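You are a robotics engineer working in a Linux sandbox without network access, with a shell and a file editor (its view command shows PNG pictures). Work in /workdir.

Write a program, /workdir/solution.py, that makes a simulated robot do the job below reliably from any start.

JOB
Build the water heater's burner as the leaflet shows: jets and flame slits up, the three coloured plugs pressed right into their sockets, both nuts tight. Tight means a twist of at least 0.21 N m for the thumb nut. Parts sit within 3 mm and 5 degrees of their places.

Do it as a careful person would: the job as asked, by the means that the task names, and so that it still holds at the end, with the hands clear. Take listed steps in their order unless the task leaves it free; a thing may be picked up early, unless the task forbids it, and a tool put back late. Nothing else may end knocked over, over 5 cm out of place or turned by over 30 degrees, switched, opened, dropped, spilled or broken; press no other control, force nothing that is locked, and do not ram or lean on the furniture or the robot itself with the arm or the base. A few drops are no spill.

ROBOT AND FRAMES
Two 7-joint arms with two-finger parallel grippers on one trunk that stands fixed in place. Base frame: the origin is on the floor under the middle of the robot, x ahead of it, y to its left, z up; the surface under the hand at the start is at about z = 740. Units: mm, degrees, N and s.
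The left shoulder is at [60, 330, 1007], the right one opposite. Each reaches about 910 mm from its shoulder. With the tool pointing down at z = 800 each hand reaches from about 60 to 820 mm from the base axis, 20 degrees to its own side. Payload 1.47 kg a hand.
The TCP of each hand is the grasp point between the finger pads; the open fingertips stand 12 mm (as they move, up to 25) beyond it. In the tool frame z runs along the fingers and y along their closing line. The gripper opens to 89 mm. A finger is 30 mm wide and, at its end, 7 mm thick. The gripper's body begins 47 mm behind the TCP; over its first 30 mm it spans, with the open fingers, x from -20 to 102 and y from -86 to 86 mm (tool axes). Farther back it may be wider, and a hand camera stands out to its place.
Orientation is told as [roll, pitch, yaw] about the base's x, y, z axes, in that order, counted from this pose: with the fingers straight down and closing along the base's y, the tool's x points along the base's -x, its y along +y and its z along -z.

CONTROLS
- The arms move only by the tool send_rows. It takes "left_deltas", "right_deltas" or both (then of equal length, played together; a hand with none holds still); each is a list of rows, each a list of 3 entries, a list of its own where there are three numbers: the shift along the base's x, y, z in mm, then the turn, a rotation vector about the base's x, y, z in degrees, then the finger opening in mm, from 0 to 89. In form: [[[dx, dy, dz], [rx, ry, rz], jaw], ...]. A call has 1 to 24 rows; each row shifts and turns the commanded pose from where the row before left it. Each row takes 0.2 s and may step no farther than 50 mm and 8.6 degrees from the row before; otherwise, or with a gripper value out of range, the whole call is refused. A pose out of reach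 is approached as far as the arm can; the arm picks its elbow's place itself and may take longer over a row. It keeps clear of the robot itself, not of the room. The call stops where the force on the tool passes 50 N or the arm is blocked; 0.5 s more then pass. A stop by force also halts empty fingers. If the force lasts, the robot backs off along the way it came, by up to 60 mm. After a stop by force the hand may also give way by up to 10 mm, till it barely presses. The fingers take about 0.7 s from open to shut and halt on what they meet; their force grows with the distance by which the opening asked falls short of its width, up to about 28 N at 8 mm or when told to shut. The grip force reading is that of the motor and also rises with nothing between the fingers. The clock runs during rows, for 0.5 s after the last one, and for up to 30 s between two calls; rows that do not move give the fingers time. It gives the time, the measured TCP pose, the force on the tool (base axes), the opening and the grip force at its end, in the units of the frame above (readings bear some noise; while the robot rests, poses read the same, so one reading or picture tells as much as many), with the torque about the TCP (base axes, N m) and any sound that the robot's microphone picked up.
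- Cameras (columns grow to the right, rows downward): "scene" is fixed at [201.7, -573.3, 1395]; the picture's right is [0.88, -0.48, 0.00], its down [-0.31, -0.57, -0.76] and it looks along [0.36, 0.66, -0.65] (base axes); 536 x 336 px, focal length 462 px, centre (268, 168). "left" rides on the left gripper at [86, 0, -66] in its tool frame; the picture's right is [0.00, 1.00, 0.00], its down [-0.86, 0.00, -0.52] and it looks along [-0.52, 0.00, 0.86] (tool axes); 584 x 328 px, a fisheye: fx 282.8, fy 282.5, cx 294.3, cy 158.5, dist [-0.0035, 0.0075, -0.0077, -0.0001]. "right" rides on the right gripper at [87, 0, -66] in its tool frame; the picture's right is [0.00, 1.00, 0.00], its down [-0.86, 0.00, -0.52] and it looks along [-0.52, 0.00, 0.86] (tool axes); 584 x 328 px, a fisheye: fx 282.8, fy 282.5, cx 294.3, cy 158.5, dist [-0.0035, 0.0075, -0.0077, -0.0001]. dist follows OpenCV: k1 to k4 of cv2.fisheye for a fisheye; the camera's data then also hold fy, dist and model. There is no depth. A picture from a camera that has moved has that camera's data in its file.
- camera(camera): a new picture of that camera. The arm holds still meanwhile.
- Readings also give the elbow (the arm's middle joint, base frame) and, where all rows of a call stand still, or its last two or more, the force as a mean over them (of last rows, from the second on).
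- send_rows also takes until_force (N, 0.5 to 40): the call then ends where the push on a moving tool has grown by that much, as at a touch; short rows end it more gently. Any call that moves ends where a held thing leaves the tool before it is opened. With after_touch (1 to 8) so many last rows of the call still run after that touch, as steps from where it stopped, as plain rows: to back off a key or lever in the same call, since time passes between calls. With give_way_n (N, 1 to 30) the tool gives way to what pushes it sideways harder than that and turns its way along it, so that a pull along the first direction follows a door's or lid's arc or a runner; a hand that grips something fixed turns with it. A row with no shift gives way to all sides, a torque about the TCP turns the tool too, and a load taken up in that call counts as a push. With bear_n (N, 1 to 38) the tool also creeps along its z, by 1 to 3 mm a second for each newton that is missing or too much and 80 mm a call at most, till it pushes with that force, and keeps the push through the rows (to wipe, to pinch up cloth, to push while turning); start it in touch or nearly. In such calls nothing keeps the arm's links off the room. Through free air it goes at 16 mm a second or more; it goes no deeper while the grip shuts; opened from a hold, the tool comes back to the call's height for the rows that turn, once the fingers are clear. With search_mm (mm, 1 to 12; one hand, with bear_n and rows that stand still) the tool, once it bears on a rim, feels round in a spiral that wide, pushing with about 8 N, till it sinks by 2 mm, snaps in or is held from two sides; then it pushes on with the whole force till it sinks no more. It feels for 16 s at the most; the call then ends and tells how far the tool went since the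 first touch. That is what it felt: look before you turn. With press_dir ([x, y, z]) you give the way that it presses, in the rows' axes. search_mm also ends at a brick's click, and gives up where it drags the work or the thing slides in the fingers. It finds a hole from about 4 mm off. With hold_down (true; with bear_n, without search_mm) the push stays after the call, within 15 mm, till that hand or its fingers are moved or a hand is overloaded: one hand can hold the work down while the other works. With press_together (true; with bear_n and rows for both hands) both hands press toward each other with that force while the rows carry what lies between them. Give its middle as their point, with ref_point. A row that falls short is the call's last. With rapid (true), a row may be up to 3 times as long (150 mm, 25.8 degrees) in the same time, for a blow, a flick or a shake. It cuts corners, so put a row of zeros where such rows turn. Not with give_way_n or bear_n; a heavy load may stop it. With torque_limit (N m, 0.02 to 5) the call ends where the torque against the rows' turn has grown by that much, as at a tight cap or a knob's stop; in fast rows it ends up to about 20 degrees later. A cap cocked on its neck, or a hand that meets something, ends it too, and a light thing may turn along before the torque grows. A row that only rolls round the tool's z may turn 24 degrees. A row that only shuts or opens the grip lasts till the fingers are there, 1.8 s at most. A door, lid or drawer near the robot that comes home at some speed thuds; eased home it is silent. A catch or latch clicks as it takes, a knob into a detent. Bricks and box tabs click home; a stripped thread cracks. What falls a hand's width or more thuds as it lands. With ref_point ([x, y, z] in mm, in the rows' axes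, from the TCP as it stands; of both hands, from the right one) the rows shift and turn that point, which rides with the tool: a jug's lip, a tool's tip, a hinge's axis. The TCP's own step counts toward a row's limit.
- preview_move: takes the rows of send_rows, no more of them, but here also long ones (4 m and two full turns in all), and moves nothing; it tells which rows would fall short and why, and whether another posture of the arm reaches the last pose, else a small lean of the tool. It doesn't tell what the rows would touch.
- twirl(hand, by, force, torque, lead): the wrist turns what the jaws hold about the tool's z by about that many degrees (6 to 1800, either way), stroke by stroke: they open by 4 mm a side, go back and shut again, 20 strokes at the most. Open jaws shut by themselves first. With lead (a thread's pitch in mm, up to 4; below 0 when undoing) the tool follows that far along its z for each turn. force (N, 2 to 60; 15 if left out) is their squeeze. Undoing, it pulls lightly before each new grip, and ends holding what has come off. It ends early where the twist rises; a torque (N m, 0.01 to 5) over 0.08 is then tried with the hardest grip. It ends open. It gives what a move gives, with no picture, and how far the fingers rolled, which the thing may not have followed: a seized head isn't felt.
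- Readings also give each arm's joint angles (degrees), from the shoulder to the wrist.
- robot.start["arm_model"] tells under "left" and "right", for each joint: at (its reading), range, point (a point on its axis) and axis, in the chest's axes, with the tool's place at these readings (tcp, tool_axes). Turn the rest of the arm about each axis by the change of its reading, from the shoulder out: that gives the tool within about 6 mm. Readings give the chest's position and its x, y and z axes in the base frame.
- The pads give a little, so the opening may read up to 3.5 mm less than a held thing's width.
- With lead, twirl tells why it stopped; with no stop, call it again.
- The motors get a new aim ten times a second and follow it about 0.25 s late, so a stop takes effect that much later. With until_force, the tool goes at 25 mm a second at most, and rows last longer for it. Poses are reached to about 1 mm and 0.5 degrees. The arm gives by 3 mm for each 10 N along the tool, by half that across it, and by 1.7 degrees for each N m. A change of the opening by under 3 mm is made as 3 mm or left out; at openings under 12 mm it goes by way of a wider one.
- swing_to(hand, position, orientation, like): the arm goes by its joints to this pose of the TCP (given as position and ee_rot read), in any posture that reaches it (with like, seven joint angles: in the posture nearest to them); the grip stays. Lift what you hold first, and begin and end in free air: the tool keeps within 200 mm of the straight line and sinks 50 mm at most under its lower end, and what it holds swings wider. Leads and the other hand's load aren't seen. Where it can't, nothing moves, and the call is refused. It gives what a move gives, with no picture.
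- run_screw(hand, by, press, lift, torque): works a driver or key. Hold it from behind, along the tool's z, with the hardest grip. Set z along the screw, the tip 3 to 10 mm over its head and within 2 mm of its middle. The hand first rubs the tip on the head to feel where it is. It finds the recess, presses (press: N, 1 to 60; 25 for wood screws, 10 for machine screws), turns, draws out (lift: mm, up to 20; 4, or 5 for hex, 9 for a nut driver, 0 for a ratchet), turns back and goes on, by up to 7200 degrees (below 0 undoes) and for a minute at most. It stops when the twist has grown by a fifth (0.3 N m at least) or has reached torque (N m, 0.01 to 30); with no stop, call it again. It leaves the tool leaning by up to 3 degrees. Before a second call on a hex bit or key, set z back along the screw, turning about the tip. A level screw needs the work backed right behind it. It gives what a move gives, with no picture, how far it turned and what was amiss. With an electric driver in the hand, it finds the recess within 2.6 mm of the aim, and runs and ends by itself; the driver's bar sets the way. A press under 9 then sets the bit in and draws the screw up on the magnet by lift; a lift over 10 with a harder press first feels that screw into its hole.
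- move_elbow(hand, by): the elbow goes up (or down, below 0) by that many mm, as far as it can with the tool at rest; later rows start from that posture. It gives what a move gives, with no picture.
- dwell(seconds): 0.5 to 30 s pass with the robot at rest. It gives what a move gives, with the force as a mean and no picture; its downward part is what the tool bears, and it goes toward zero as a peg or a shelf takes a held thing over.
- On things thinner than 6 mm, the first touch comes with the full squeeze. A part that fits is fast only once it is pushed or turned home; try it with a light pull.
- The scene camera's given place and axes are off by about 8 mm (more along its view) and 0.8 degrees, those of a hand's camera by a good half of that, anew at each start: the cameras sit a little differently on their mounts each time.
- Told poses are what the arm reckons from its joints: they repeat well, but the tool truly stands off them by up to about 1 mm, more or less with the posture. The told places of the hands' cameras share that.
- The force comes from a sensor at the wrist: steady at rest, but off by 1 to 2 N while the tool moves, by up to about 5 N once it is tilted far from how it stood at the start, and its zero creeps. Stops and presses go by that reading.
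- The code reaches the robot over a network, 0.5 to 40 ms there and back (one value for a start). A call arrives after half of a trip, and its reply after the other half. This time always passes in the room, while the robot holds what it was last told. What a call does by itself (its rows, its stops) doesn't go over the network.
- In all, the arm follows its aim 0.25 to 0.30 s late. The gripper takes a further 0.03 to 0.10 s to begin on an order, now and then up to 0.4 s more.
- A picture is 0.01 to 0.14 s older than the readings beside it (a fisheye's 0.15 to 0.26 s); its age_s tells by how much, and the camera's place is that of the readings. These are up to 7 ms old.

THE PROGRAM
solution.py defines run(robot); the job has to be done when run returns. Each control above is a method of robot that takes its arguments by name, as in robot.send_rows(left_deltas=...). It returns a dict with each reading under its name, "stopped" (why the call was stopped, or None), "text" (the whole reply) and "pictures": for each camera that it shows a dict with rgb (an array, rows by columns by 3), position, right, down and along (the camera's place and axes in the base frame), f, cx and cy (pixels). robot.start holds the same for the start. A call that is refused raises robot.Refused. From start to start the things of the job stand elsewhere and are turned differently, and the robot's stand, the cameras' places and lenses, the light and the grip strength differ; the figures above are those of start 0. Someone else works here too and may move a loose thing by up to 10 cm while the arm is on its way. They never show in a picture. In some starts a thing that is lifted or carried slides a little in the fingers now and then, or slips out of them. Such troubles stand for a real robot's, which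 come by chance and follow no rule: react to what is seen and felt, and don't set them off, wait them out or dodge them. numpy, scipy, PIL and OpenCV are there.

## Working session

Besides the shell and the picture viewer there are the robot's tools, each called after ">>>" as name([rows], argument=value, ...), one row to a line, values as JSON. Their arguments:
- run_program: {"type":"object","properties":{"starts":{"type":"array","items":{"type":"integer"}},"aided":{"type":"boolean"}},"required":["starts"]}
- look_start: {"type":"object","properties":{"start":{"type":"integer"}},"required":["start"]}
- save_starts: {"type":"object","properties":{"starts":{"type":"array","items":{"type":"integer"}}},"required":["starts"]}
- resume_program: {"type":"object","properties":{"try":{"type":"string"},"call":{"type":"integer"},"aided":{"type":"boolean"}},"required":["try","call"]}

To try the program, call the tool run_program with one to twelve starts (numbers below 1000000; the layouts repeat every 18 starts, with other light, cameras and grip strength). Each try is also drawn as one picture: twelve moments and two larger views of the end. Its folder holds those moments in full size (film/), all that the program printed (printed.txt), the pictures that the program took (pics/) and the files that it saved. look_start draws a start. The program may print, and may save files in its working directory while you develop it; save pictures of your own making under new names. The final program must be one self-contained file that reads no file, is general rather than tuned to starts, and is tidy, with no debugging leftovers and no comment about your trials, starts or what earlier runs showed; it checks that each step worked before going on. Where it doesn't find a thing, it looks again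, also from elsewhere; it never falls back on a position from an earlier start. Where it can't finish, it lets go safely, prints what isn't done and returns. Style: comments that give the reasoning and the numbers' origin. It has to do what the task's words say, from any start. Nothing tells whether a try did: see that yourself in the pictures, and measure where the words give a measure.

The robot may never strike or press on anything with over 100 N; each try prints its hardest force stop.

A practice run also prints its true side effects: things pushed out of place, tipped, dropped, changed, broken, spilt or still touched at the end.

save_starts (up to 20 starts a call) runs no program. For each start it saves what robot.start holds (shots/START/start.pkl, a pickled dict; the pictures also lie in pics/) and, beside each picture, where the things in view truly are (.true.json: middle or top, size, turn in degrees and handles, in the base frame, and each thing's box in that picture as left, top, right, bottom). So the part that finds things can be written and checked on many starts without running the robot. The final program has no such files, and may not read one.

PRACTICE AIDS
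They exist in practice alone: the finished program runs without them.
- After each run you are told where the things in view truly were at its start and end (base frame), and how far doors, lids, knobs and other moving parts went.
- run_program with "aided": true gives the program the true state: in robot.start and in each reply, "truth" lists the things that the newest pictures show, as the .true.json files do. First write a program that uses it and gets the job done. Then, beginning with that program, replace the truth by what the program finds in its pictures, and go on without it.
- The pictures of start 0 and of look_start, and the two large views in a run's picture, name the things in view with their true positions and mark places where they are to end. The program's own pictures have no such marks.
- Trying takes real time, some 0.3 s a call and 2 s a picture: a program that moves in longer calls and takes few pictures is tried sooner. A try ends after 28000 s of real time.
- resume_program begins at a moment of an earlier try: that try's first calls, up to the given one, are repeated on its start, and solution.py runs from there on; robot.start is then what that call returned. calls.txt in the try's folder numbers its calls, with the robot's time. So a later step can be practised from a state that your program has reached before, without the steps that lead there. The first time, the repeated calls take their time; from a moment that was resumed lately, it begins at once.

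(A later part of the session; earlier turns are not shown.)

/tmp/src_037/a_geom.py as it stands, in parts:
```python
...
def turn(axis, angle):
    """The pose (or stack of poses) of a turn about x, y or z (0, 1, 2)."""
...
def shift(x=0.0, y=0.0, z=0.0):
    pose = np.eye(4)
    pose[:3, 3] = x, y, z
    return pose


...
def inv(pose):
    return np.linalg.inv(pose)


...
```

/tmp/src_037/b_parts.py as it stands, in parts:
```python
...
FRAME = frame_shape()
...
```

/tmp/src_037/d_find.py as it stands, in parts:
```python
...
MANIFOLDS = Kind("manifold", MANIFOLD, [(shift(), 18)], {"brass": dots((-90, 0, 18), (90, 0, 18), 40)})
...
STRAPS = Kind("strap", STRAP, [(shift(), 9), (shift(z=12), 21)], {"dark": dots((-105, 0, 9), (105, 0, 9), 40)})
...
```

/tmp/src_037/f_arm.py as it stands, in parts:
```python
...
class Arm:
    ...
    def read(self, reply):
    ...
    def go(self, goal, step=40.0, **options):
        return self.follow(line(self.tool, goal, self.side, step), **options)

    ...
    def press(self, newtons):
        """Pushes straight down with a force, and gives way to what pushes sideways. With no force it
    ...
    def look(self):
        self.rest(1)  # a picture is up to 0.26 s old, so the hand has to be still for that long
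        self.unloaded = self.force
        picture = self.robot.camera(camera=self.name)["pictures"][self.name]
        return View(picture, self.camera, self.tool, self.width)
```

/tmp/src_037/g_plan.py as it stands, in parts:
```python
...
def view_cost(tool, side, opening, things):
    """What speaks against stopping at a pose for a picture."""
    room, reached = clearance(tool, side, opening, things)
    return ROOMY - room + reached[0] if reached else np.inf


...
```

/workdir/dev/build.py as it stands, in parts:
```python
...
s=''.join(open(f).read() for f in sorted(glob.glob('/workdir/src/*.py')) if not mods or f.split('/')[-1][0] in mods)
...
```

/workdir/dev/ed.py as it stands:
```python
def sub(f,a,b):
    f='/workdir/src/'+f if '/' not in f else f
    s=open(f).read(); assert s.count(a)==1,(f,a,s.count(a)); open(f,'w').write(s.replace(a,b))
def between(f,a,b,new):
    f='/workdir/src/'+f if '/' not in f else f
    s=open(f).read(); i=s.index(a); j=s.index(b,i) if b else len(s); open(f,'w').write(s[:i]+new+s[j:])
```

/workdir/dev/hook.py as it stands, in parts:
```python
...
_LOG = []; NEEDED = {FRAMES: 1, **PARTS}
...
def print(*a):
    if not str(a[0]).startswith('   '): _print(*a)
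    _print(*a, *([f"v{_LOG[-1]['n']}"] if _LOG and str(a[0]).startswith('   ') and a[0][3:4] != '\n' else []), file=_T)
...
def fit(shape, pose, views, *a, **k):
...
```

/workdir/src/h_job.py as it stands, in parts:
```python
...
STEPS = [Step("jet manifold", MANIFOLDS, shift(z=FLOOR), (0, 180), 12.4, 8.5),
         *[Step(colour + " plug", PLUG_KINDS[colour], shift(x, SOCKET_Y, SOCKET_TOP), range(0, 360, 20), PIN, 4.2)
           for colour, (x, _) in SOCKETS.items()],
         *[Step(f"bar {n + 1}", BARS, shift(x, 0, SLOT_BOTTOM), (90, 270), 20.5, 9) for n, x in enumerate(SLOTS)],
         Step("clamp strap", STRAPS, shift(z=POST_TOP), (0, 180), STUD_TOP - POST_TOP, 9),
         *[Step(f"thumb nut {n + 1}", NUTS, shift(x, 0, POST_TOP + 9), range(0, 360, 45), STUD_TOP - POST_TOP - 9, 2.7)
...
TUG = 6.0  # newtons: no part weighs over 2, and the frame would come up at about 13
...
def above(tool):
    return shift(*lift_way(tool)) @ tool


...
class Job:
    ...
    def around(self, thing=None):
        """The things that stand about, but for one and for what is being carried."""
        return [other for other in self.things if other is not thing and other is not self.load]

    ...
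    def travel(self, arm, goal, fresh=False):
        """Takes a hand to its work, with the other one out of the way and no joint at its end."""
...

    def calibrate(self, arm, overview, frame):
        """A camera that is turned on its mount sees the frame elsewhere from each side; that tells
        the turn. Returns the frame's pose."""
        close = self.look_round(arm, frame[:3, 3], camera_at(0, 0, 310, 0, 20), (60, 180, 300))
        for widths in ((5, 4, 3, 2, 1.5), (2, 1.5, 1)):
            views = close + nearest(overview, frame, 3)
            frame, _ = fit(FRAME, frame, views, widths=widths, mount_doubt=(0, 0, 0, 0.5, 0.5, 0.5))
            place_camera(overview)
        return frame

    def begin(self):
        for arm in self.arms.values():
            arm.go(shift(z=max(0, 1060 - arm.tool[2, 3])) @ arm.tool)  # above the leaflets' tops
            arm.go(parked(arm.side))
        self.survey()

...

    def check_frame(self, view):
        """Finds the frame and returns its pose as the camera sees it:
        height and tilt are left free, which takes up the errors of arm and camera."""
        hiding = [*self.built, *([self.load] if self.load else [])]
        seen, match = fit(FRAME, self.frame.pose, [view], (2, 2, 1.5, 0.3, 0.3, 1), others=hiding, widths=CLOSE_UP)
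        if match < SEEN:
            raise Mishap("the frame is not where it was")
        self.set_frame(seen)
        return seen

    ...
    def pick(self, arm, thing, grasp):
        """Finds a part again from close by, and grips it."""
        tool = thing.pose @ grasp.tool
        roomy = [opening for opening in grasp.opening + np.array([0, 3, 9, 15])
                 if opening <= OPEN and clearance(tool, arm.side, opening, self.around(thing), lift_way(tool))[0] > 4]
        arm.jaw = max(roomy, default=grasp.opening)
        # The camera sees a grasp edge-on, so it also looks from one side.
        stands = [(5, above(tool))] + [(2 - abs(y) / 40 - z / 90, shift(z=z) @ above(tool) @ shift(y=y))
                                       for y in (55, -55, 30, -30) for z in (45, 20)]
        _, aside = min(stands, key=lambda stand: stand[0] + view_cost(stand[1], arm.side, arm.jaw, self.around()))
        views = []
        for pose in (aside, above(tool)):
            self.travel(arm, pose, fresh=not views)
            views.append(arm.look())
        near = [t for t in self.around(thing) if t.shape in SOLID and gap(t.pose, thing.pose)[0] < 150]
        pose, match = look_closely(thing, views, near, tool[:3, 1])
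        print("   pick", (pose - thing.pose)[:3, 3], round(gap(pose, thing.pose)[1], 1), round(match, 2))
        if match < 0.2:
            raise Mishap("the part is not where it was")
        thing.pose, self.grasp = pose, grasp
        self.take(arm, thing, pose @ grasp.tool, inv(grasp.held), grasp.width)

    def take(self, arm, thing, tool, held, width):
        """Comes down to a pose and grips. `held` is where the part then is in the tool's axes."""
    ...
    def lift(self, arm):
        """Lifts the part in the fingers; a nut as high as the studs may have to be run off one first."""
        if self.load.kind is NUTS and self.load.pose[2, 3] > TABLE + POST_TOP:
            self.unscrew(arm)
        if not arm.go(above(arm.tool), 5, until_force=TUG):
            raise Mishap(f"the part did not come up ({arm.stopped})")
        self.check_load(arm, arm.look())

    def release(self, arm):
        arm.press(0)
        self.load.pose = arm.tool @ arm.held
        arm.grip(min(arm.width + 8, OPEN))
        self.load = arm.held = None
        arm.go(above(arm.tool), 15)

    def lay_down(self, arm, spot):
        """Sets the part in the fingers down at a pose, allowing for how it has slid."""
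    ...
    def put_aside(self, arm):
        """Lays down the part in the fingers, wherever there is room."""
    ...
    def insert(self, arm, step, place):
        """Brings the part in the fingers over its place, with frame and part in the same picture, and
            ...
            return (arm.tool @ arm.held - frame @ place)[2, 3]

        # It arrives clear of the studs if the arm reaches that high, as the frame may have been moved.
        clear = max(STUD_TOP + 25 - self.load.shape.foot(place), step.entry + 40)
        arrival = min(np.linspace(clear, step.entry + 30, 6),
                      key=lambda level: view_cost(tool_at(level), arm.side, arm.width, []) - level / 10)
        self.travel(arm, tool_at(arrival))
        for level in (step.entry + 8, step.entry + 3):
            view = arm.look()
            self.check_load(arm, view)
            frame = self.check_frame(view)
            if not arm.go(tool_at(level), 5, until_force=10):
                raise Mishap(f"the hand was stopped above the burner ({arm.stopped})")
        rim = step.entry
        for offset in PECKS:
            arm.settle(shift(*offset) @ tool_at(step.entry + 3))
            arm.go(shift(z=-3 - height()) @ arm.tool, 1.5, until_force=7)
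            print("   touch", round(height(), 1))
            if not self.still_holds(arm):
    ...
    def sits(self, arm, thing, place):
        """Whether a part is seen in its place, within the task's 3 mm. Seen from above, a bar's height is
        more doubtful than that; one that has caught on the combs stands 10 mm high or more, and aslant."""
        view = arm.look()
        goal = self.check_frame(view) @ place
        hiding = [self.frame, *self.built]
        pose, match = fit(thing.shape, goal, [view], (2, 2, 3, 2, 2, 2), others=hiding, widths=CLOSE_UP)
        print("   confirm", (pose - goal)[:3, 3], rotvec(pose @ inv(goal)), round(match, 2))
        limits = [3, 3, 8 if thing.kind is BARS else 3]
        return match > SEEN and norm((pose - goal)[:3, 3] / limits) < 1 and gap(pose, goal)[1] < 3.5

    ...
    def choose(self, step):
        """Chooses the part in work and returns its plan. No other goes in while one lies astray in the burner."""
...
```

>>> run_program(starts=[2030,2025,2027,2031,2033,3006])

```text
start 2030: the program ran to its end; ended at 348 s after 216 calls; force stops 0; side effects: none; picture: runs/040_start2030/film.png
truly, at the start (base frame, mm): burner frame middle [555.0, -50.0, 794.0], turned -90.0 degrees; jet manifold middle [673.0, -49.0, 753.0], turned -94.0 degrees; burner bar middle [415.0, 189.0, 775.0], turned -105.0 degrees; burner bar middle [406.0, 156.0, 775.0], turned -105.0 degrees; burner bar middle [398.0, 123.0, 775.0], turned -105.0 degrees; burner bar middle [532.0, -262.0, 775.0], turned -74.0 degrees; burner bar middle [541.0, -295.0, 775.0], turned -74.0 degrees; burner bar middle [551.0, -327.0, 775.0], turned -74.0 degrees; clamp strap middle [741.0, 2.0, 756.0], turned -89.0 degrees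; thumb nut middle [512.0, 204.0, 747.0], turned 85.0 degrees; thumb nut middle [602.0, 116.0, 747.0], turned 104.0 degrees; pilot nozzle middle [370.0, -54.0, 747.0], turned -122.0 degrees; spark plug middle [705.0, -239.0, 747.0], turned 62.0 degrees; flame probe middle [390.0, -276.0, 747.0], turned 125.0 degrees; slotted block middle [406.0, 156.0, 751.0], turned -105.0 degrees; vinegar bottle middle [448.0, 310.0, 793.0], turned -90.0 degrees
truly, at the end (base frame, mm): burner frame middle [555.0, -50.0, 794.0], turned -90.0 degrees; jet manifold middle [573.0, -50.0, 757.0], turned 90.0 degrees; burner bar middle [415.0, 189.0, 775.0], turned -105.0 degrees; burner bar middle [406.0, 156.0, 775.0], turned -105.0 degrees; burner bar middle [398.0, 123.0, 775.0], turned -105.0 degrees; burner bar middle [532.0, -262.0, 775.0], turned -74.0 degrees; burner bar middle [541.0, -295.0, 775.0], turned -74.0 degrees; burner bar middle [551.0, -327.0, 775.0], turned -74.0 degrees; clamp strap middle [572.0, -51.0, 832.0], turned -90.0 degrees; thumb nut middle [512.0, 204.0, 747.0], turned 85.0 degrees; thumb nut middle [602.0, 116.0, 747.0], turned 104.0 degrees; pilot nozzle middle [370.0, -54.0, 747.0], turned -122.0 degrees; spark plug middle [705.0, -239.0, 747.0], turned 62.0 degrees; flame probe middle [390.0, -276.0, 747.0], turned 125.0 degrees; cruet handle middle [543.0, 475.0, 826.0], turned 90.0 degrees; cruet stand middle [398.0, 475.0, 756.0], turned -90.0 degrees
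The burner is built.
real s 361

start 2025: the program ran to its end; ended at 272 s after 161 calls; force stops 0; side effects: none; picture: runs/040_start2025/film.png
truly, at the start (base frame, mm): burner frame middle [605.0, -100.0, 794.0], turned -90.0 degrees; jet manifold middle [717.0, -104.0, 753.0], turned -91.0 degrees; burner bar middle [573.0, 171.0, 775.0], turned -116.0 degrees; burner bar middle [558.0, 141.0, 775.0], turned -116.0 degrees; burner bar middle [543.0, 111.0, 775.0], turned -116.0 degrees; burner bar middle [595.0, -318.0, 775.0], turned -97.0 degrees; burner bar middle [591.0, -351.0, 775.0], turned -97.0 degrees; burner bar middle [587.0, -385.0, 775.0], turned -97.0 degrees; clamp strap middle [782.0, -75.0, 756.0], turned -94.0 degrees; thumb nut middle [698.0, 120.0, 747.0], turned -55.0 degrees; thumb nut middle [664.0, 62.0, 747.0], turned -173.0 degrees; pilot nozzle middle [624.0, -257.0, 747.0], turned 175.0 degrees; spark plug middle [799.0, -251.0, 747.0], turned -55.0 degrees; flame probe middle [784.0, -354.0, 747.0], turned 177.0 degrees; vinegar bottle middle [498.0, 260.0, 793.0], turned -90.0 degrees; slotted block middle [558.0, 141.0, 751.0], turned -116.0 degrees
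truly, at the end (base frame, mm): burner frame middle [605.0, -100.0, 794.0], turned -90.0 degrees; jet manifold middle [622.0, -103.0, 763.0], turned 90.0 degrees; burner bar middle [573.0, 171.0, 775.0], turned -116.0 degrees; burner bar middle [558.0, 141.0, 775.0], turned -116.0 degrees; burner bar middle [543.0, 111.0, 775.0], turned -116.0 degrees; burner bar middle [595.0, -318.0, 775.0], turned -97.0 degrees; burner bar middle [591.0, -351.0, 775.0], turned -97.0 degrees; burner bar middle [587.0, -385.0, 775.0], turned -97.0 degrees; clamp strap middle [622.0, -99.0, 832.0], turned -90.0 degrees; thumb nut middle [698.0, 120.0, 747.0], turned -55.0 degrees; thumb nut middle [664.0, 62.0, 747.0], turned -173.0 degrees; pilot nozzle middle [624.0, -257.0, 747.0], turned 175.0 degrees; spark plug middle [799.0, -251.0, 747.0], turned -55.0 degrees; flame probe middle [784.0, -354.0, 747.0], turned 177.0 degrees; cruet stand middle [448.0, 425.0, 756.0], turned -90.0 degrees; cruet handle middle [593.0, 425.0, 826.0], turned 90.0 degrees
The burner is built.
real s 318

start 2027: the program ran to its end; ended at 485 s after 274 calls; force stops 0; side effects: none; picture: runs/040_start2027/film.png
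truly, at the start (base frame, mm): burner frame middle [456.0, -40.0, 794.0], turned -28.0 degrees; jet manifold middle [641.0, 19.0, 753.0], turned -88.0 degrees; burner bar middle [538.0, 186.0, 775.0], turned -90.0 degrees; burner bar middle [538.0, 152.0, 775.0], turned -90.0 degrees; burner bar middle [537.0, 118.0, 775.0], turned -90.0 degrees; burner bar middle [517.0, -217.0, 775.0], turned -63.0 degrees; burner bar middle [532.0, -247.0, 775.0], turned -63.0 degrees; burner bar middle [547.0, -277.0, 775.0], turned -63.0 degrees; clamp strap middle [741.0, -50.0, 756.0], turned -90.0 degrees; thumb nut middle [498.0, 243.0, 747.0], turned 126.0 degrees; thumb nut middle [566.0, 257.0, 747.0], turned 50.0 degrees; pilot nozzle middle [691.0, -130.0, 747.0], turned -43.0 degrees; spark plug middle [655.0, -175.0, 747.0], turned 137.0 degrees; flame probe middle [741.0, -254.0, 747.0], turned -67.0 degrees; filter housing middle [503.0, -400.0, 793.0], turned 90.0 degrees; slotted block middle [532.0, -247.0, 751.0], turned -63.0 degrees
truly, at the end (base frame, mm): burner frame middle [456.0, -40.0, 794.0], turned -28.0 degrees; jet manifold middle [461.0, -24.0, 763.0], turned -27.0 degrees; burner bar middle [538.0, 186.0, 775.0], turned -90.0 degrees; burner bar middle [538.0, 152.0, 775.0], turned -90.0 degrees; burner bar middle [537.0, 118.0, 775.0], turned -90.0 degrees; burner bar middle [517.0, -217.0, 775.0], turned -63.0 degrees; burner bar middle [532.0, -247.0, 775.0], turned -63.0 degrees; burner bar middle [547.0, -277.0, 775.0], turned -63.0 degrees; clamp strap middle [463.0, -25.0, 832.0], turned -28.0 degrees; thumb nut middle [498.0, 243.0, 747.0], turned 126.0 degrees; thumb nut middle [566.0, 257.0, 747.0], turned 50.0 degrees; pilot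 nozzle middle [691.0, -130.0, 747.0], turned -43.0 degrees; spark plug middle [655.0, -175.0, 747.0], turned 137.0 degrees; flame probe middle [741.0, -254.0, 747.0], turned -67.0 degrees; cruet handle middle [543.0, 475.0, 826.0], turned 90.0 degrees; cruet stand middle [398.0, 475.0, 756.0], turned -90.0 degrees
clamp strap: the part does not sit in its place
The burner is built.
real s 636

start 2031: the program ran to its end; ended at 724 s after 399 calls; force stops 0; side effects: none; picture: runs/040_start2031/film.png
truly, at the start (base frame, mm): burner frame middle [555.0, 50.0, 794.0], turned -90.0 degrees; jet manifold middle [371.0, 39.0, 753.0], turned -104.0 degrees; burner bar middle [557.0, 293.0, 775.0], turned -81.0 degrees; burner bar middle [562.0, 259.0, 775.0], turned -81.0 degrees; burner bar middle [567.0, 226.0, 775.0], turned -81.0 degrees; burner bar middle [539.0, -121.0, 775.0], turned -87.0 degrees; burner bar middle [541.0, -155.0, 775.0], turned -87.0 degrees; burner bar middle [542.0, -188.0, 775.0], turned -87.0 degrees; clamp strap middle [740.0, 37.0, 756.0], turned -90.0 degrees; thumb nut middle [733.0, 214.0, 747.0], turned 128.0 degrees; thumb nut middle [674.0, 212.0, 747.0], turned -42.0 degrees; pilot nozzle middle [680.0, 94.0, 747.0], turned 25.0 degrees; spark plug middle [683.0, -102.0, 747.0], turned -46.0 degrees; flame probe middle [384.0, -219.0, 747.0], turned 41.0 degrees; filter housing middle [503.0, -300.0, 793.0], turned 90.0 degrees; slotted block middle [541.0, -155.0, 751.0], turned -87.0 degrees
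truly, at the end (base frame, mm): burner frame middle [555.0, 50.0, 794.0], turned -90.0 degrees; jet manifold middle [573.0, 50.0, 757.0], turned -90.0 degrees; burner bar middle [557.0, 293.0, 775.0], turned -81.0 degrees; burner bar middle [562.0, 259.0, 775.0], turned -81.0 degrees; burner bar middle [567.0, 226.0, 775.0], turned -81.0 degrees; burner bar middle [539.0, -121.0, 775.0], turned -87.0 degrees; burner bar middle [541.0, -155.0, 775.0], turned -87.0 degrees; burner bar middle [542.0, -188.0, 775.0], turned -87.0 degrees; clamp strap middle [573.0, 51.0, 832.0], turned 90.0 degrees; thumb nut middle [733.0, 214.0, 747.0], turned 128.0 degrees; thumb nut middle [674.0, 212.0, 747.0], turned -42.0 degrees; pilot nozzle middle [680.0, 94.0, 747.0], turned 25.0 degrees; spark plug middle [683.0, -102.0, 747.0], turned -46.0 degrees; flame probe middle [384.0, -219.0, 747.0], turned 41.0 degrees; pepper pot middle [338.0, 415.0, 769.0], turned 90.0 degrees; cruet handle middle [543.0, 575.0, 826.0], turned 90.0 degrees
clamp strap: the part does not sit in its place
clamp strap: the part does not sit in its place
The burner is built.
real s 915

start 2033: the program ran to its end; ended at 264 s after 160 calls; force stops 0; side effects: none; picture: runs/040_start2033/film.png
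truly, at the start (base frame, mm): burner frame middle [506.0, -114.0, 794.0], turned -94.0 degrees; jet manifold middle [674.0, -83.0, 753.0], turned -94.0 degrees; burner bar middle [464.0, 122.0, 775.0], turned -68.0 degrees; burner bar middle [477.0, 90.0, 775.0], turned -68.0 degrees; burner bar middle [490.0, 59.0, 775.0], turned -68.0 degrees; burner bar middle [533.0, -274.0, 775.0], turned -90.0 degrees; burner bar middle [533.0, -308.0, 775.0], turned -90.0 degrees; burner bar middle [533.0, -342.0, 775.0], turned -90.0 degrees; clamp strap middle [728.0, -88.0, 756.0], turned -89.0 degrees; thumb nut middle [618.0, 138.0, 747.0], turned 123.0 degrees; thumb nut middle [646.0, 72.0, 747.0], turned 109.0 degrees; pilot nozzle middle [401.0, -332.0, 747.0], turned 154.0 degrees; spark plug middle [734.0, -292.0, 747.0], turned 154.0 degrees; flame probe middle [725.0, -383.0, 747.0], turned -110.0 degrees; filter housing middle [503.0, -450.0, 793.0], turned 90.0 degrees; filter housing middle [593.0, -450.0, 793.0], turned 90.0 degrees
truly, at the end (base frame, mm): burner frame middle [506.0, -114.0, 794.0], turned -94.0 degrees; jet manifold middle [523.0, -116.0, 757.0], turned 86.0 degrees; burner bar middle [464.0, 122.0, 775.0], turned -68.0 degrees; burner bar middle [477.0, 90.0, 775.0], turned -68.0 degrees; burner bar middle [490.0, 59.0, 775.0], turned -68.0 degrees; burner bar middle [533.0, -274.0, 775.0], turned -90.0 degrees; burner bar middle [533.0, -308.0, 775.0], turned -90.0 degrees; burner bar middle [533.0, -342.0, 775.0], turned -90.0 degrees; clamp strap middle [524.0, -116.0, 832.0], turned 86.0 degrees; thumb nut middle [618.0, 138.0, 747.0], turned 123.0 degrees; thumb nut middle [646.0, 72.0, 747.0], turned 109.0 degrees; pilot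 nozzle middle [401.0, -332.0, 747.0], turned 154.0 degrees; spark plug middle [734.0, -292.0, 747.0], turned 154.0 degrees; flame probe middle [725.0, -383.0, 747.0], turned -110.0 degrees; cruet handle middle [543.0, 425.0, 826.0], turned 90.0 degrees; filter housing middle [503.0, -450.0, 793.0], turned 90.0 degrees
The burner is built.
real s 316

start 3006: the program ran to its end; ended at 561 s after 324 calls; force stops 0; side effects: none; picture: runs/040_start3006/film.png
truly, at the start (base frame, mm): burner frame middle [482.0, -1.0, 794.0], turned 163.0 degrees; jet manifold middle [677.0, -31.0, 753.0], turned -87.0 degrees; burner bar middle [474.0, 246.0, 775.0], turned -86.0 degrees; burner bar middle [476.0, 212.0, 775.0], turned -86.0 degrees; burner bar middle [479.0, 179.0, 775.0], turned -86.0 degrees; burner bar middle [593.0, -170.0, 775.0], turned -94.0 degrees; burner bar middle [591.0, -204.0, 775.0], turned -94.0 degrees; burner bar middle [588.0, -238.0, 775.0], turned -94.0 degrees; clamp strap middle [791.0, 0.0, 756.0], turned -90.0 degrees; thumb nut middle [586.0, 187.0, 747.0], turned -3.0 degrees; thumb nut middle [685.0, 122.0, 747.0], turned -138.0 degrees; pilot nozzle middle [386.0, -179.0, 747.0], turned 122.0 degrees; spark plug middle [732.0, -26.0, 747.0], turned 60.0 degrees; flame probe middle [493.0, -178.0, 747.0], turned -73.0 degrees; slotted block middle [476.0, 212.0, 751.0], turned -86.0 degrees; slotted block middle [591.0, -204.0, 751.0], turned -94.0 degrees
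truly, at the end (base frame, mm): burner frame middle [482.0, -1.0, 794.0], turned 163.0 degrees; jet manifold middle [477.0, -17.0, 757.0], turned -17.0 degrees; burner bar middle [474.0, 246.0, 775.0], turned -86.0 degrees; burner bar middle [476.0, 212.0, 775.0], turned -86.0 degrees; burner bar middle [479.0, 179.0, 775.0], turned -86.0 degrees; burner bar middle [593.0, -170.0, 775.0], turned -94.0 degrees; burner bar middle [591.0, -204.0, 775.0], turned -94.0 degrees; burner bar middle [588.0, -238.0, 775.0], turned -94.0 degrees; clamp strap middle [476.0, -18.0, 832.0], turned -17.0 degrees; thumb nut middle [586.0, 187.0, 747.0], turned -3.0 degrees; thumb nut middle [685.0, 122.0, 747.0], turned -138.0 degrees; pilot nozzle middle [386.0, -179.0, 747.0], turned 122.0 degrees; spark plug middle [732.0, -26.0, 747.0], turned 60.0 degrees; flame probe middle [493.0, -178.0, 747.0], turned -73.0 degrees; pepper pot middle [388.0, 365.0, 769.0], turned 90.0 degrees; cruet stand middle [448.0, 525.0, 756.0], turned -90.0 degrees
clamp strap: the part does not sit in its place
The burner is built.
real s 688
```

```bash
cd /workdir && for d in runs/040_*; do echo "== $d"; grep -v "^  #\|^  fit\|^      \|^   held\|^   stock\|^   survey\|^   pick\|^ *$" $d/trace.txt | cut -c1-150 | awk '/touch/{printf " t%s",$2;next}{print}'; done
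```

```text
== runs/040_start2025
jet manifold
   plan R 18 0 True 0 v84
 t4.9   confirm [-1.1 -0.5  1.7] [-1.5  0.2 -0.4] 0.61 v124
clamp strap
   plan R 22 0 True 30 v124
 t7.0   confirm [-0.6  0.2 -0. ] [0.2 0.  0.2] 0.64 v160
The burner is built.
real s 318
== runs/040_start2027
jet manifold
   plan R 18 0 True 15 v84
 t5.4   confirm [-0.1 -0.4  0.7] [0.5 1.  0.2] 0.68 v117
clamp strap
   plan R 22 0 True 15 v117
 t7.0   confirm [-0.  -1.9  8.3] [1.8 2.9 0.4] 0.65 v155
clamp strap: the part does not sit in its place
   seek [ 390.5 -301.   745.5] [ 389.9 -300.   745.1] 3 0.68 v238
   plan R 22 0 True 0 v238
 t0.3   confirm [-1.  -0.6 -0.2] [ 0.  -0.2  0.1] 0.65 v272
The burner is built.
real s 636
== runs/040_start2030
jet manifold
   plan R 18 0 True 15 v84
 t8.8   confirm [-0.5  0.1  0.7] [0.4 0.7 0.2] 0.68 v125
clamp strap
   plan L 22 0 True 15 v125
 t20.1 t20.3 t20.0 t20.4 t20.0 t20.2 t20.2 t20.1 t20.3 t20.3 t18.2 t0.3   confirm [-0.7 -0.7 -0.2] [-0.2  0.2 -0.2] 0.67 v215
The burner is built.
real s 361
== runs/040_start2031
jet manifold
   plan L 18 0 True 15 v84
 t0.5   confirm [-0.9 -0.8  0.2] [-0.7  1.2  0.2] 0.72 v120
clamp strap
   plan L 22 0 True 15 v120
 t9.2   confirm [ 1.4 -0.   7.1] [ 3.6  0.2 -1.1] 0.42 v157
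clamp strap: the part does not sit in its place
   seek [389.6  59.3 744.5] [389.9  59.9 744.4] 1 0.66 v242
   plan R 22 0 True 0 v242
 t7.1   confirm [1.5 0.4 5.2] [ 2.   0.1 -0.6] 0.61 v277
clamp strap: the part does not sit in its place
   seek [389.2  61.2 745.9] [389.4  60.8 744.1] 1 0.66 v362
   plan L 22 0 True 0 v362
 t0.7   confirm [-0.1 -0.7 -0.4] [-1.7  0.4 -0. ] 0.65 v397
The burner is built.
real s 915
== runs/040_start2033
jet manifold
   plan R 18 0 True 15 v82
 t0.6   confirm [-0.9  0.2  0.6] [ 0.8  0.3 -0. ] 0.63 v120
clamp strap
   plan R 22 0 True 0 v120
 t15.3   confirm [-0.4 -1.1 -1.7] [-0.6  0.3 -0.4] 0.59 v159
The burner is built.
real s 316
== runs/040_start3006
jet manifold
   plan R 18 0 True 15 v83
 t1.3   confirm [ 1.2  1.  -0.4] [ 1.  -1.3 -0.1] 0.68 v118
clamp strap
   plan L 24 0 False 25 v118
   plan L 22 0 True 0 v136
 t18.0 t17.9 t18.0 t14.1   confirm [-0.5  2.8  8. ] [-0.8 -3.   1.1] 0.55 v193
clamp strap: the part does not sit in its place
   seek [659.8 241.6 743.1] [659.7 241.3 743.9] 0 0.65 v278
   plan L 22 0 True 0 v278
 t12.8 t12.7 t-0.8   confirm [-0.2 -0.1 -1.2] [ 0.2 -0.6  0.4] 0.63 v321
The burner is built.
real s 688
```

```bash
cd /workdir && export OPENBLAS_NUM_THREADS=1 && python3 - <<'E'
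exec(open('dev/ed.py').read())
between('h_job.py','        # The camera sees a grasp edge-on, so it also looks from one side.','        near = [t for t in self.around(thing)','''        views = self.look_twice(arm, above(tool), fresh=True)
''')
sub('h_job.py','''    def calibrate(self, arm, overview, frame):''','''    def look_twice(self, arm, tool, fresh=False):
        """Pictures from one side of a pose over a part, and from that pose. Heights are poorly told by one."""
        stands = [(5, tool)] + [(2 - abs(y) / 40 - z / 90, shift(z=z) @ tool @ shift(y=y))
                                for y in (55, -55, 30, -30) for z in (45, 20)]
        _, aside = min(stands, key=lambda stand: stand[0] + view_cost(stand[1], arm.side, arm.jaw, self.around()))
        views = []
        for pose in (aside, tool):
            self.travel(arm, pose, fresh and not views)
            views.append(arm.look())
        return views

    def calibrate(self, arm, overview, frame):''')
sub('h_job.py','def check_frame(self, view):','def check_frame(self, views):')
sub('h_job.py','fit(FRAME, self.frame.pose, [view], (2','fit(FRAME, self.frame.pose, views, (2')
sub('h_job.py','frame = self.check_frame(view)','frame = self.check_frame([view])')
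sub('h_job.py','''        view = arm.look()
        goal = self.check_frame(view) @ place
''','''        views = self.look_twice(arm, arm.tool)
        goal = self.check_frame(views) @ place
''')
sub('h_job.py','goal, [view], (2, 2, 3, 2, 2, 2)','goal, views, (2, 2, 3, 2, 2, 2)')
E
cat > dev/x_hang.py <<'E'
def build(self):
    self.begin()
    sg = 1
    for step in [s for s in STEPS if s.kind in (MANIFOLDS, STRAPS)]:
        self.step, self.part, self.misses = step, None, []
        print("   \n" + step.name)
        for _ in range(3):
            side, grasp, pose, final = self.choose(step)
            thing, arm, place = self.part, self.arms[side], inv(self.frame.pose) @ pose
            self.pick(arm, thing, grasp); self.lift(arm)
            if final: break
            self.lay_down(arm, pose)
        errs = [shift(3.2), shift(-3.2), shift()] if step.kind is MANIFOLDS else [shift(0, 1.5) @ turn(2, 0.76), shift(0, 1.5) @ turn(2, -0.76), shift()]
        sink = step.sink
        for k, err in enumerate(errs):
            step.sink = 3.0 if k < 2 else sink
            self.insert(arm, step, place @ err)
            arm.press(8); arm.press(0)
            grip = arm.tool, arm.held, arm.width
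            self.release(arm)
            ok = self.sits(arm, thing, place)
            tr = [t for t in arm.robot.truth if t['name'] == step.name]
            _LOG[-1]['case'] = (step.name, place, self.frame.pose, dict((t.kind.name, p) for t, p in self.built.items()), tr)
            print("   RESULT", ok, [(t['centre'][2], t['tilt']) for t in tr])
            if k < 2:
                self.take(arm, thing, *grip)
                arm.go(above(arm.tool), 5, until_force=TUG)
                # square it again: lay it down, take it anew
                self.put_aside(arm)
                for _ in range(3):
                    side, grasp, pose, final = self.choose(step)
                    arm, place = self.arms[side], inv(self.frame.pose) @ pose
                    self.pick(arm, thing, grasp); self.lift(arm)
                    if final: break
                    self.lay_down(arm, pose)
        self.built[thing], self.done[step] = place, thing
        thing.pose = self.frame.pose @ place
Job.build = build
E
python3 dev/build.py dev/hook.py dev/x_hang.py
```

```text
(no output)
```

>>> run_program(starts=[2030,2025,2027,2031,2033,3006], aided=true)

```text
start 2030: the program ran to its end; ended at 584 s after 381 calls; force stops 0; side effects: none; picture: runs/041_start2030/film.png
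truly, at the start (base frame, mm): burner frame middle [555.0, -50.0, 794.0], turned -90.0 degrees; jet manifold middle [673.0, -49.0, 753.0], turned -94.0 degrees; burner bar middle [415.0, 189.0, 775.0], turned -105.0 degrees; burner bar middle [406.0, 156.0, 775.0], turned -105.0 degrees; burner bar middle [398.0, 123.0, 775.0], turned -105.0 degrees; burner bar middle [532.0, -262.0, 775.0], turned -74.0 degrees; burner bar middle [541.0, -295.0, 775.0], turned -74.0 degrees; burner bar middle [551.0, -327.0, 775.0], turned -74.0 degrees; clamp strap middle [741.0, 2.0, 756.0], turned -89.0 degrees; thumb nut middle [512.0, 204.0, 747.0], turned 85.0 degrees; thumb nut middle [602.0, 116.0, 747.0], turned 104.0 degrees; pilot nozzle middle [370.0, -54.0, 747.0], turned -122.0 degrees; spark plug middle [705.0, -239.0, 747.0], turned 62.0 degrees; flame probe middle [390.0, -276.0, 747.0], turned 125.0 degrees; slotted block middle [406.0, 156.0, 751.0], turned -105.0 degrees; vinegar bottle middle [448.0, 310.0, 793.0], turned -90.0 degrees
truly, at the end (base frame, mm): burner frame middle [555.0, -49.0, 794.0], turned -90.0 degrees; jet manifold middle [572.0, -49.0, 757.0], turned -90.0 degrees; burner bar middle [415.0, 189.0, 775.0], turned -105.0 degrees; burner bar middle [406.0, 156.0, 775.0], turned -105.0 degrees; burner bar middle [398.0, 123.0, 775.0], turned -105.0 degrees; burner bar middle [532.0, -262.0, 775.0], turned -74.0 degrees; burner bar middle [541.0, -295.0, 775.0], turned -74.0 degrees; burner bar middle [551.0, -327.0, 775.0], turned -74.0 degrees; clamp strap middle [573.0, -50.0, 832.0], turned -90.0 degrees; thumb nut middle [512.0, 204.0, 747.0], turned 85.0 degrees; thumb nut middle [602.0, 116.0, 747.0], turned 104.0 degrees;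 pilot nozzle middle [370.0, -54.0, 747.0], turned -122.0 degrees; spark plug middle [705.0, -239.0, 747.0], turned 62.0 degrees; flame probe middle [390.0, -276.0, 747.0], turned 125.0 degrees; cruet handle middle [543.0, 475.0, 826.0], turned 90.0 degrees; cruet stand middle [398.0, 475.0, 756.0], turned -90.0 degrees
Not done: white plug, blue plug, red plug, bar 1, bar 2, bar 3, bar 4, bar 5, bar 6, thumb nut 1, thumb nut 2
real s 568

start 2025: the program ran to its end; ended at 549 s after 376 calls; force stops 0; side effects: none; picture: runs/041_start2025/film.png
truly, at the start (base frame, mm): burner frame middle [605.0, -100.0, 794.0], turned -90.0 degrees; jet manifold middle [717.0, -104.0, 753.0], turned -91.0 degrees; burner bar middle [573.0, 171.0, 775.0], turned -116.0 degrees; burner bar middle [558.0, 141.0, 775.0], turned -116.0 degrees; burner bar middle [543.0, 111.0, 775.0], turned -116.0 degrees; burner bar middle [595.0, -318.0, 775.0], turned -97.0 degrees; burner bar middle [591.0, -351.0, 775.0], turned -97.0 degrees; burner bar middle [587.0, -385.0, 775.0], turned -97.0 degrees; clamp strap middle [782.0, -75.0, 756.0], turned -94.0 degrees; thumb nut middle [698.0, 120.0, 747.0], turned -55.0 degrees; thumb nut middle [664.0, 62.0, 747.0], turned -173.0 degrees; pilot nozzle middle [624.0, -257.0, 747.0], turned 175.0 degrees; spark plug middle [799.0, -251.0, 747.0], turned -55.0 degrees; flame probe middle [784.0, -354.0, 747.0], turned 177.0 degrees; vinegar bottle middle [498.0, 260.0, 793.0], turned -90.0 degrees; slotted block middle [558.0, 141.0, 751.0], turned -116.0 degrees
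truly, at the end (base frame, mm): burner frame middle [605.0, -100.0, 794.0], turned -90.0 degrees; jet manifold middle [623.0, -100.0, 757.0], turned -90.0 degrees; burner bar middle [573.0, 171.0, 775.0], turned -116.0 degrees; burner bar middle [558.0, 141.0, 775.0], turned -116.0 degrees; burner bar middle [543.0, 111.0, 775.0], turned -116.0 degrees; burner bar middle [595.0, -318.0, 775.0], turned -97.0 degrees; burner bar middle [591.0, -351.0, 775.0], turned -97.0 degrees; burner bar middle [587.0, -385.0, 775.0], turned -97.0 degrees; clamp strap middle [623.0, -99.0, 832.0], turned -90.0 degrees; thumb nut middle [698.0, 120.0, 747.0], turned -55.0 degrees; thumb nut middle [664.0, 62.0, 747.0], turned -173.0 degrees; pilot nozzle middle [624.0, -257.0, 747.0], turned 175.0 degrees; spark plug middle [799.0, -251.0, 747.0], turned -55.0 degrees; flame probe middle [784.0, -354.0, 747.0], turned 177.0 degrees; cruet stand middle [448.0, 425.0, 756.0], turned -90.0 degrees; cruet handle middle [593.0, 425.0, 826.0], turned 90.0 degrees
Not done: white plug, blue plug, red plug, bar 1, bar 2, bar 3, bar 4, bar 5, bar 6, thumb nut 1, thumb nut 2
real s 517

start 2027: the program ran to its end; ended at 566 s after 368 calls; force stops 0; side effects: none; picture: runs/041_start2027/film.png
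truly, at the start (base frame, mm): burner frame middle [456.0, -40.0, 794.0], turned -28.0 degrees; jet manifold middle [641.0, 19.0, 753.0], turned -88.0 degrees; burner bar middle [538.0, 186.0, 775.0], turned -90.0 degrees; burner bar middle [538.0, 152.0, 775.0], turned -90.0 degrees; burner bar middle [537.0, 118.0, 775.0], turned -90.0 degrees; burner bar middle [517.0, -217.0, 775.0], turned -63.0 degrees; burner bar middle [532.0, -247.0, 775.0], turned -63.0 degrees; burner bar middle [547.0, -277.0, 775.0], turned -63.0 degrees; clamp strap middle [741.0, -50.0, 756.0], turned -90.0 degrees; thumb nut middle [498.0, 243.0, 747.0], turned 126.0 degrees; thumb nut middle [566.0, 257.0, 747.0], turned 50.0 degrees; pilot nozzle middle [691.0, -130.0, 747.0], turned -43.0 degrees; spark plug middle [655.0, -175.0, 747.0], turned 137.0 degrees; flame probe middle [741.0, -254.0, 747.0], turned -67.0 degrees; filter housing middle [503.0, -400.0, 793.0], turned 90.0 degrees; slotted block middle [532.0, -247.0, 751.0], turned -63.0 degrees
truly, at the end (base frame, mm): burner frame middle [456.0, -40.0, 794.0], turned -28.0 degrees; jet manifold middle [464.0, -25.0, 757.0], turned 152.0 degrees; burner bar middle [538.0, 186.0, 775.0], turned -90.0 degrees; burner bar middle [538.0, 152.0, 775.0], turned -90.0 degrees; burner bar middle [537.0, 118.0, 775.0], turned -90.0 degrees; burner bar middle [517.0, -217.0, 775.0], turned -63.0 degrees; burner bar middle [532.0, -247.0, 775.0], turned -63.0 degrees; burner bar middle [547.0, -277.0, 775.0], turned -63.0 degrees; clamp strap middle [464.0, -25.0, 832.0], turned 152.0 degrees; thumb nut middle [498.0, 243.0, 747.0], turned 126.0 degrees; thumb nut middle [566.0, 257.0, 747.0], turned 50.0 degrees; pilot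 nozzle middle [691.0, -130.0, 747.0], turned -43.0 degrees; spark plug middle [655.0, -175.0, 747.0], turned 137.0 degrees; flame probe middle [741.0, -254.0, 747.0], turned -67.0 degrees; cruet handle middle [543.0, 475.0, 826.0], turned 90.0 degrees; cruet stand middle [398.0, 475.0, 756.0], turned -90.0 degrees
Not done: white plug, blue plug, red plug, bar 1, bar 2, bar 3, bar 4, bar 5, bar 6, thumb nut 1, thumb nut 2
real s 568

start 2031: the program ran to its end; ended at 563 s after 373 calls; force stops 0; side effects: none; picture: runs/041_start2031/film.png
truly, at the start (base frame, mm): burner frame middle [555.0, 50.0, 794.0], turned -90.0 degrees; jet manifold middle [371.0, 39.0, 753.0], turned -104.0 degrees; burner bar middle [557.0, 293.0, 775.0], turned -81.0 degrees; burner bar middle [562.0, 259.0, 775.0], turned -81.0 degrees; burner bar middle [567.0, 226.0, 775.0], turned -81.0 degrees; burner bar middle [539.0, -121.0, 775.0], turned -87.0 degrees; burner bar middle [541.0, -155.0, 775.0], turned -87.0 degrees; burner bar middle [542.0, -188.0, 775.0], turned -87.0 degrees; clamp strap middle [740.0, 37.0, 756.0], turned -90.0 degrees; thumb nut middle [733.0, 214.0, 747.0], turned 128.0 degrees; thumb nut middle [674.0, 212.0, 747.0], turned -42.0 degrees; pilot nozzle middle [680.0, 94.0, 747.0], turned 25.0 degrees; spark plug middle [683.0, -102.0, 747.0], turned -46.0 degrees; flame probe middle [384.0, -219.0, 747.0], turned 41.0 degrees; filter housing middle [503.0, -300.0, 793.0], turned 90.0 degrees; slotted block middle [541.0, -155.0, 751.0], turned -87.0 degrees
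truly, at the end (base frame, mm): burner frame middle [555.0, 50.0, 794.0], turned -90.0 degrees; jet manifold middle [572.0, 50.0, 757.0], turned -90.0 degrees; burner bar middle [557.0, 293.0, 775.0], turned -81.0 degrees; burner bar middle [562.0, 259.0, 775.0], turned -81.0 degrees; burner bar middle [567.0, 226.0, 775.0], turned -81.0 degrees; burner bar middle [539.0, -121.0, 775.0], turned -87.0 degrees; burner bar middle [541.0, -155.0, 775.0], turned -87.0 degrees; burner bar middle [542.0, -188.0, 775.0], turned -87.0 degrees; clamp strap middle [573.0, 50.0, 832.0], turned -90.0 degrees; thumb nut middle [733.0, 214.0, 747.0], turned 128.0 degrees; thumb nut middle [674.0, 212.0, 747.0], turned -42.0 degrees; pilot nozzle middle [680.0, 94.0, 747.0], turned 25.0 degrees; spark plug middle [683.0, -102.0, 747.0], turned -46.0 degrees; flame probe middle [384.0, -219.0, 747.0], turned 41.0 degrees; pepper pot middle [338.0, 415.0, 769.0], turned 90.0 degrees; cruet handle middle [543.0, 575.0, 826.0], turned 90.0 degrees
Not done: white plug, blue plug, red plug, bar 1, bar 2, bar 3, bar 4, bar 5, bar 6, thumb nut 1, thumb nut 2
real s 522

start 2033: the program ran to its end; ended at 587 s after 392 calls; force stops 0; side effects: none; picture: runs/041_start2033/film.png
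truly, at the start (base frame, mm): burner frame middle [506.0, -114.0, 794.0], turned -94.0 degrees; jet manifold middle [674.0, -83.0, 753.0], turned -94.0 degrees; burner bar middle [464.0, 122.0, 775.0], turned -68.0 degrees; burner bar middle [477.0, 90.0, 775.0], turned -68.0 degrees; burner bar middle [490.0, 59.0, 775.0], turned -68.0 degrees; burner bar middle [533.0, -274.0, 775.0], turned -90.0 degrees; burner bar middle [533.0, -308.0, 775.0], turned -90.0 degrees; burner bar middle [533.0, -342.0, 775.0], turned -90.0 degrees; clamp strap middle [728.0, -88.0, 756.0], turned -89.0 degrees; thumb nut middle [618.0, 138.0, 747.0], turned 123.0 degrees; thumb nut middle [646.0, 72.0, 747.0], turned 109.0 degrees; pilot nozzle middle [401.0, -332.0, 747.0], turned 154.0 degrees; spark plug middle [734.0, -292.0, 747.0], turned 154.0 degrees; flame probe middle [725.0, -383.0, 747.0], turned -110.0 degrees; filter housing middle [503.0, -450.0, 793.0], turned 90.0 degrees; filter housing middle [593.0, -450.0, 793.0], turned 90.0 degrees
truly, at the end (base frame, mm): burner frame middle [506.0, -115.0, 794.0], turned -94.0 degrees; jet manifold middle [524.0, -116.0, 757.0], turned -94.0 degrees; burner bar middle [464.0, 122.0, 775.0], turned -68.0 degrees; burner bar middle [477.0, 90.0, 775.0], turned -68.0 degrees; burner bar middle [490.0, 59.0, 775.0], turned -68.0 degrees; burner bar middle [533.0, -274.0, 775.0], turned -90.0 degrees; burner bar middle [533.0, -308.0, 775.0], turned -90.0 degrees; burner bar middle [533.0, -342.0, 775.0], turned -90.0 degrees; clamp strap middle [524.0, -116.0, 832.0], turned 86.0 degrees; thumb nut middle [618.0, 138.0, 747.0], turned 123.0 degrees; thumb nut middle [646.0, 72.0, 747.0], turned 109.0 degrees; pilot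 nozzle middle [401.0, -332.0, 747.0], turned 154.0 degrees; spark plug middle [734.0, -292.0, 747.0], turned 154.0 degrees; flame probe middle [725.0, -383.0, 747.0], turned -110.0 degrees; cruet handle middle [543.0, 425.0, 826.0], turned 90.0 degrees; filter housing middle [503.0, -450.0, 793.0], turned 90.0 degrees
Not done: white plug, blue plug, red plug, bar 1, bar 2, bar 3, bar 4, bar 5, bar 6, thumb nut 1, thumb nut 2
real s 570

start 3006: the program ran to its end; ended at 621 s after 405 calls; force stops 0; side effects: none; picture: runs/041_start3006/film.png
truly, at the start (base frame, mm): burner frame middle [482.0, -1.0, 794.0], turned 163.0 degrees; jet manifold middle [677.0, -31.0, 753.0], turned -87.0 degrees; burner bar middle [474.0, 246.0, 775.0], turned -86.0 degrees; burner bar middle [476.0, 212.0, 775.0], turned -86.0 degrees; burner bar middle [479.0, 179.0, 775.0], turned -86.0 degrees; burner bar middle [593.0, -170.0, 775.0], turned -94.0 degrees; burner bar middle [591.0, -204.0, 775.0], turned -94.0 degrees; burner bar middle [588.0, -238.0, 775.0], turned -94.0 degrees; clamp strap middle [791.0, 0.0, 756.0], turned -90.0 degrees; thumb nut middle [586.0, 187.0, 747.0], turned -3.0 degrees; thumb nut middle [685.0, 122.0, 747.0], turned -138.0 degrees; pilot nozzle middle [386.0, -179.0, 747.0], turned 122.0 degrees; spark plug middle [732.0, -26.0, 747.0], turned 60.0 degrees; flame probe middle [493.0, -178.0, 747.0], turned -73.0 degrees; slotted block middle [476.0, 212.0, 751.0], turned -86.0 degrees; slotted block middle [591.0, -204.0, 751.0], turned -94.0 degrees
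truly, at the end (base frame, mm): burner frame middle [482.0, 0.0, 794.0], turned 163.0 degrees; jet manifold middle [477.0, -17.0, 757.0], turned -17.0 degrees; burner bar middle [474.0, 246.0, 775.0], turned -86.0 degrees; burner bar middle [476.0, 212.0, 775.0], turned -86.0 degrees; burner bar middle [479.0, 179.0, 775.0], turned -86.0 degrees; burner bar middle [593.0, -170.0, 775.0], turned -94.0 degrees; burner bar middle [591.0, -204.0, 775.0], turned -94.0 degrees; burner bar middle [588.0, -238.0, 775.0], turned -94.0 degrees; clamp strap middle [476.0, -17.0, 832.0], turned 163.0 degrees; thumb nut middle [586.0, 187.0, 747.0], turned -3.0 degrees; thumb nut middle [685.0, 122.0, 747.0], turned -138.0 degrees; pilot nozzle middle [386.0, -179.0, 747.0], turned 122.0 degrees; spark plug middle [732.0, -26.0, 747.0], turned 60.0 degrees; flame probe middle [493.0, -178.0, 747.0], turned -73.0 degrees; pepper pot middle [388.0, 365.0, 769.0], turned 90.0 degrees; cruet stand middle [448.0, 525.0, 756.0], turned -90.0 degrees
Not done: white plug, blue plug, red plug, bar 1, bar 2, bar 3, bar 4, bar 5, bar 6, thumb nut 1, thumb nut 2
real s 602
```

```bash
cd /workdir && for d in runs/041_*; do echo "== $d"; grep -v "^  #\|^  fit\|^  tru\|^      \|^   held\|^   stock\|^   survey\|^   pick\|^ *$\|^Not done\|^real" $d/trace.txt | cut -c1-150 | awk '/touch/{printf " t%s",$2;next}/confirm/{printf "%s",$0;next}{print}'; done
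```

```text
== runs/041_start2025
jet manifold
 t-0.5   confirm [ 0.2  0.1 -0. ] [ 0.9 -1.4 -0.1] 0.64 v126   RESULT True [(757.0, 0)] v126
 t7.8   confirm [-0.3 -4.3  6.1] [-3.  -0.9  0.2] 0.64 v177   RESULT False [(763.0, 4)] v177
 t1.0   confirm [-0.1 -0.3  0.7] [ 0.2 -0.6  0.1] 0.68 v228   RESULT True [(757.0, 0)] v228
clamp strap
 t6.8   confirm [-2.6 -0.7  9.9] [3.8 4.5 1.2] 0.51 v267   RESULT False [(842.0, 5)] v267
 t6.5   confirm [-1.4 -0.3  7.1] [-3.2 -2.1 -0.4] 0.55 v322   RESULT False [(842.0, 5)] v322
 t-1.3   confirm [ 0.1  0.8 -0.5] [-0.7 -1.2 -0.4] 0.65 v375   RESULT True [(832.0, 0)] v375
== runs/041_start2027
jet manifold
 t5.1   confirm [-3.5  0.8  6.2] [0.1 4.2 0. ] 0.59 v123   RESULT False [(763.0, 4)] v123
 t-1.1   confirm [-0.3  0.1  1.4] [ 0.1 -0.2  0.4] 0.62 v178   RESULT True [(757.0, 0)] v178
 t2.3   confirm [ 0.1 -0.4  1.2] [ 0.4 -0.6  0.2] 0.65 v232   RESULT True [(757.0, 0)] v232
clamp strap
 t7.8   confirm [-0.1 -1.4 11.6] [3.8 1.9 0.8] 0.65 v269   RESULT False [(842.0, 5)] v269
 t7.6   confirm [-0.6 -2.   9.7] [-0.9 -3.  -0.8] 0.58 v319   RESULT False [(842.0, 5)] v319
 t-0.4   confirm [-0.4 -0.3  1.7] [-0.3  0.1  0.2] 0.74 v366   RESULT True [(832.0, 0)] v366
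== runs/041_start2030
jet manifold
 t8.3   confirm [-0.6 -3.9  5.9] [-2.5 -0.1 -0.1] 0.7 v124   RESULT False [(763.0, 4)] v124
 t-0.3   confirm [0.2 1.2 0.1] [ 1.  -1.  -0.1] 0.69 v183   RESULT True [(757.0, 0)] v183
 t2.5   confirm [-0.4 -0.5 -0.6] [-0.9 -0.1 -0.1] 0.63 v235   RESULT True [(757.0, 0)] v235
clamp strap
 t19.8 t0.4   confirm [-0.4  0.3  1.2] [ 0.2 -1.7  0.2] 0.66 v277   RESULT True [(832.0, 0)] v277
 t7.6   confirm [-1.3  0.3  8.7] [-3.5 -2.1 -0.8] 0.53 v330   RESULT False [(842.0, 5)] v330
 t1.2   confirm [ 0.1 -0.4  1. ] [ 0.2 -2.1 -0.1] 0.57 v380   RESULT True [(832.0, 0)] v380
== runs/041_start2031
jet manifold
 t7.6   confirm [0.3 4.  7.2] [ 3.4 -1.7 -0.2] 0.67 v125   RESULT False [(763.0, 4)] v125
 t7.0   confirm [-0.1  1.   4.3] [-1.5 -1.1  0.2] 0.53 v179   RESULT False [(763.0, 4)] v179
 t-1.0   confirm [-0.5 -0.8  0.3] [-0.5 -0.6  0. ] 0.68 v231   RESULT True [(757.0, 0)] v231
clamp strap
 t15.1   confirm [ 1.1 -1.3  4.3] [ 0.3 -4.7  0.4] 0.32 v273   RESULT False [(842.0, 5)] v273
 t13.1   confirm [-0.9  0.5 10.6] [-4.4 -1.5 -0.6] 0.58 v324   RESULT False [(842.0, 5)] v324
 t-1.0   confirm [0.7 0.2 0.5] [ 0.  -2.2 -0.2] 0.61 v372   RESULT True [(832.0, 0)] v372
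== runs/041_start2033
jet manifold
 t11.6 t11.5 t12.2 t7.5   confirm [-1.  -2.7  6.4] [-2.7  1.1 -0.4] 0.6 v140   RESULT False [(763.0, 4)] v140
 t1.4   confirm [-0.7 -0.2  0.8] [ 0.5 -0.3  0.2] 0.65 v193   RESULT True [(757.0, 0)] v193
 t0.8   confirm [-0.4 -0.1  0.6] [0.5 0.1 0.1] 0.65 v245   RESULT True [(757.0, 0)] v245
clamp strap
 t6.2   confirm [ 1.1 -0.5  9.1] [-1.8  1.   1. ] 0.5 v283   RESULT False [(842.0, 5)] v283
 t12.6   confirm [ 1.6 -0.1  7.8] [ 1.8 -2.  -0.4] 0.41 v338   RESULT False [(842.0, 5)] v338
 t-0.2   confirm [ 0.2 -0.1  0.8] [-0.2 -1.4 -0.3] 0.45 v390   RESULT True [(832.0, 0)] v390
== runs/041_start3006
jet manifold
 t0.9   confirm [-0.2 -0.2  0.3] [-1.  -0.   0.2] 0.63 v125   RESULT True [(757.0, 0)] v125
 t9.7 t4.8   confirm [ 1.2 -0.   3.4] [-1.7 -1.7  0.3] 0.62 v188   RESULT False [(763.0, 4)] v188
 t1.3   confirm [ 0.5 -0.1 -0.1] [-0.9 -0.5  0.2] 0.68 v242   RESULT True [(757.0, 0)] v242
clamp strap
 t16.3   confirm [-0.1  1.  11.6] [-2.6 -4.   0.9] 0.55 v305   RESULT False [(842.0, 5)] v305
 t7.9   confirm [-0.3  1.9  9.4] [ 0.4  1.6 -1. ] 0.51 v355   RESULT False [(842.0, 5)] v355
 t0.5   confirm [-0.8 -0.2  0.6] [-0.3  0.6  0.1] 0.59 v403   RESULT True [(832.0, 0)] v403
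```

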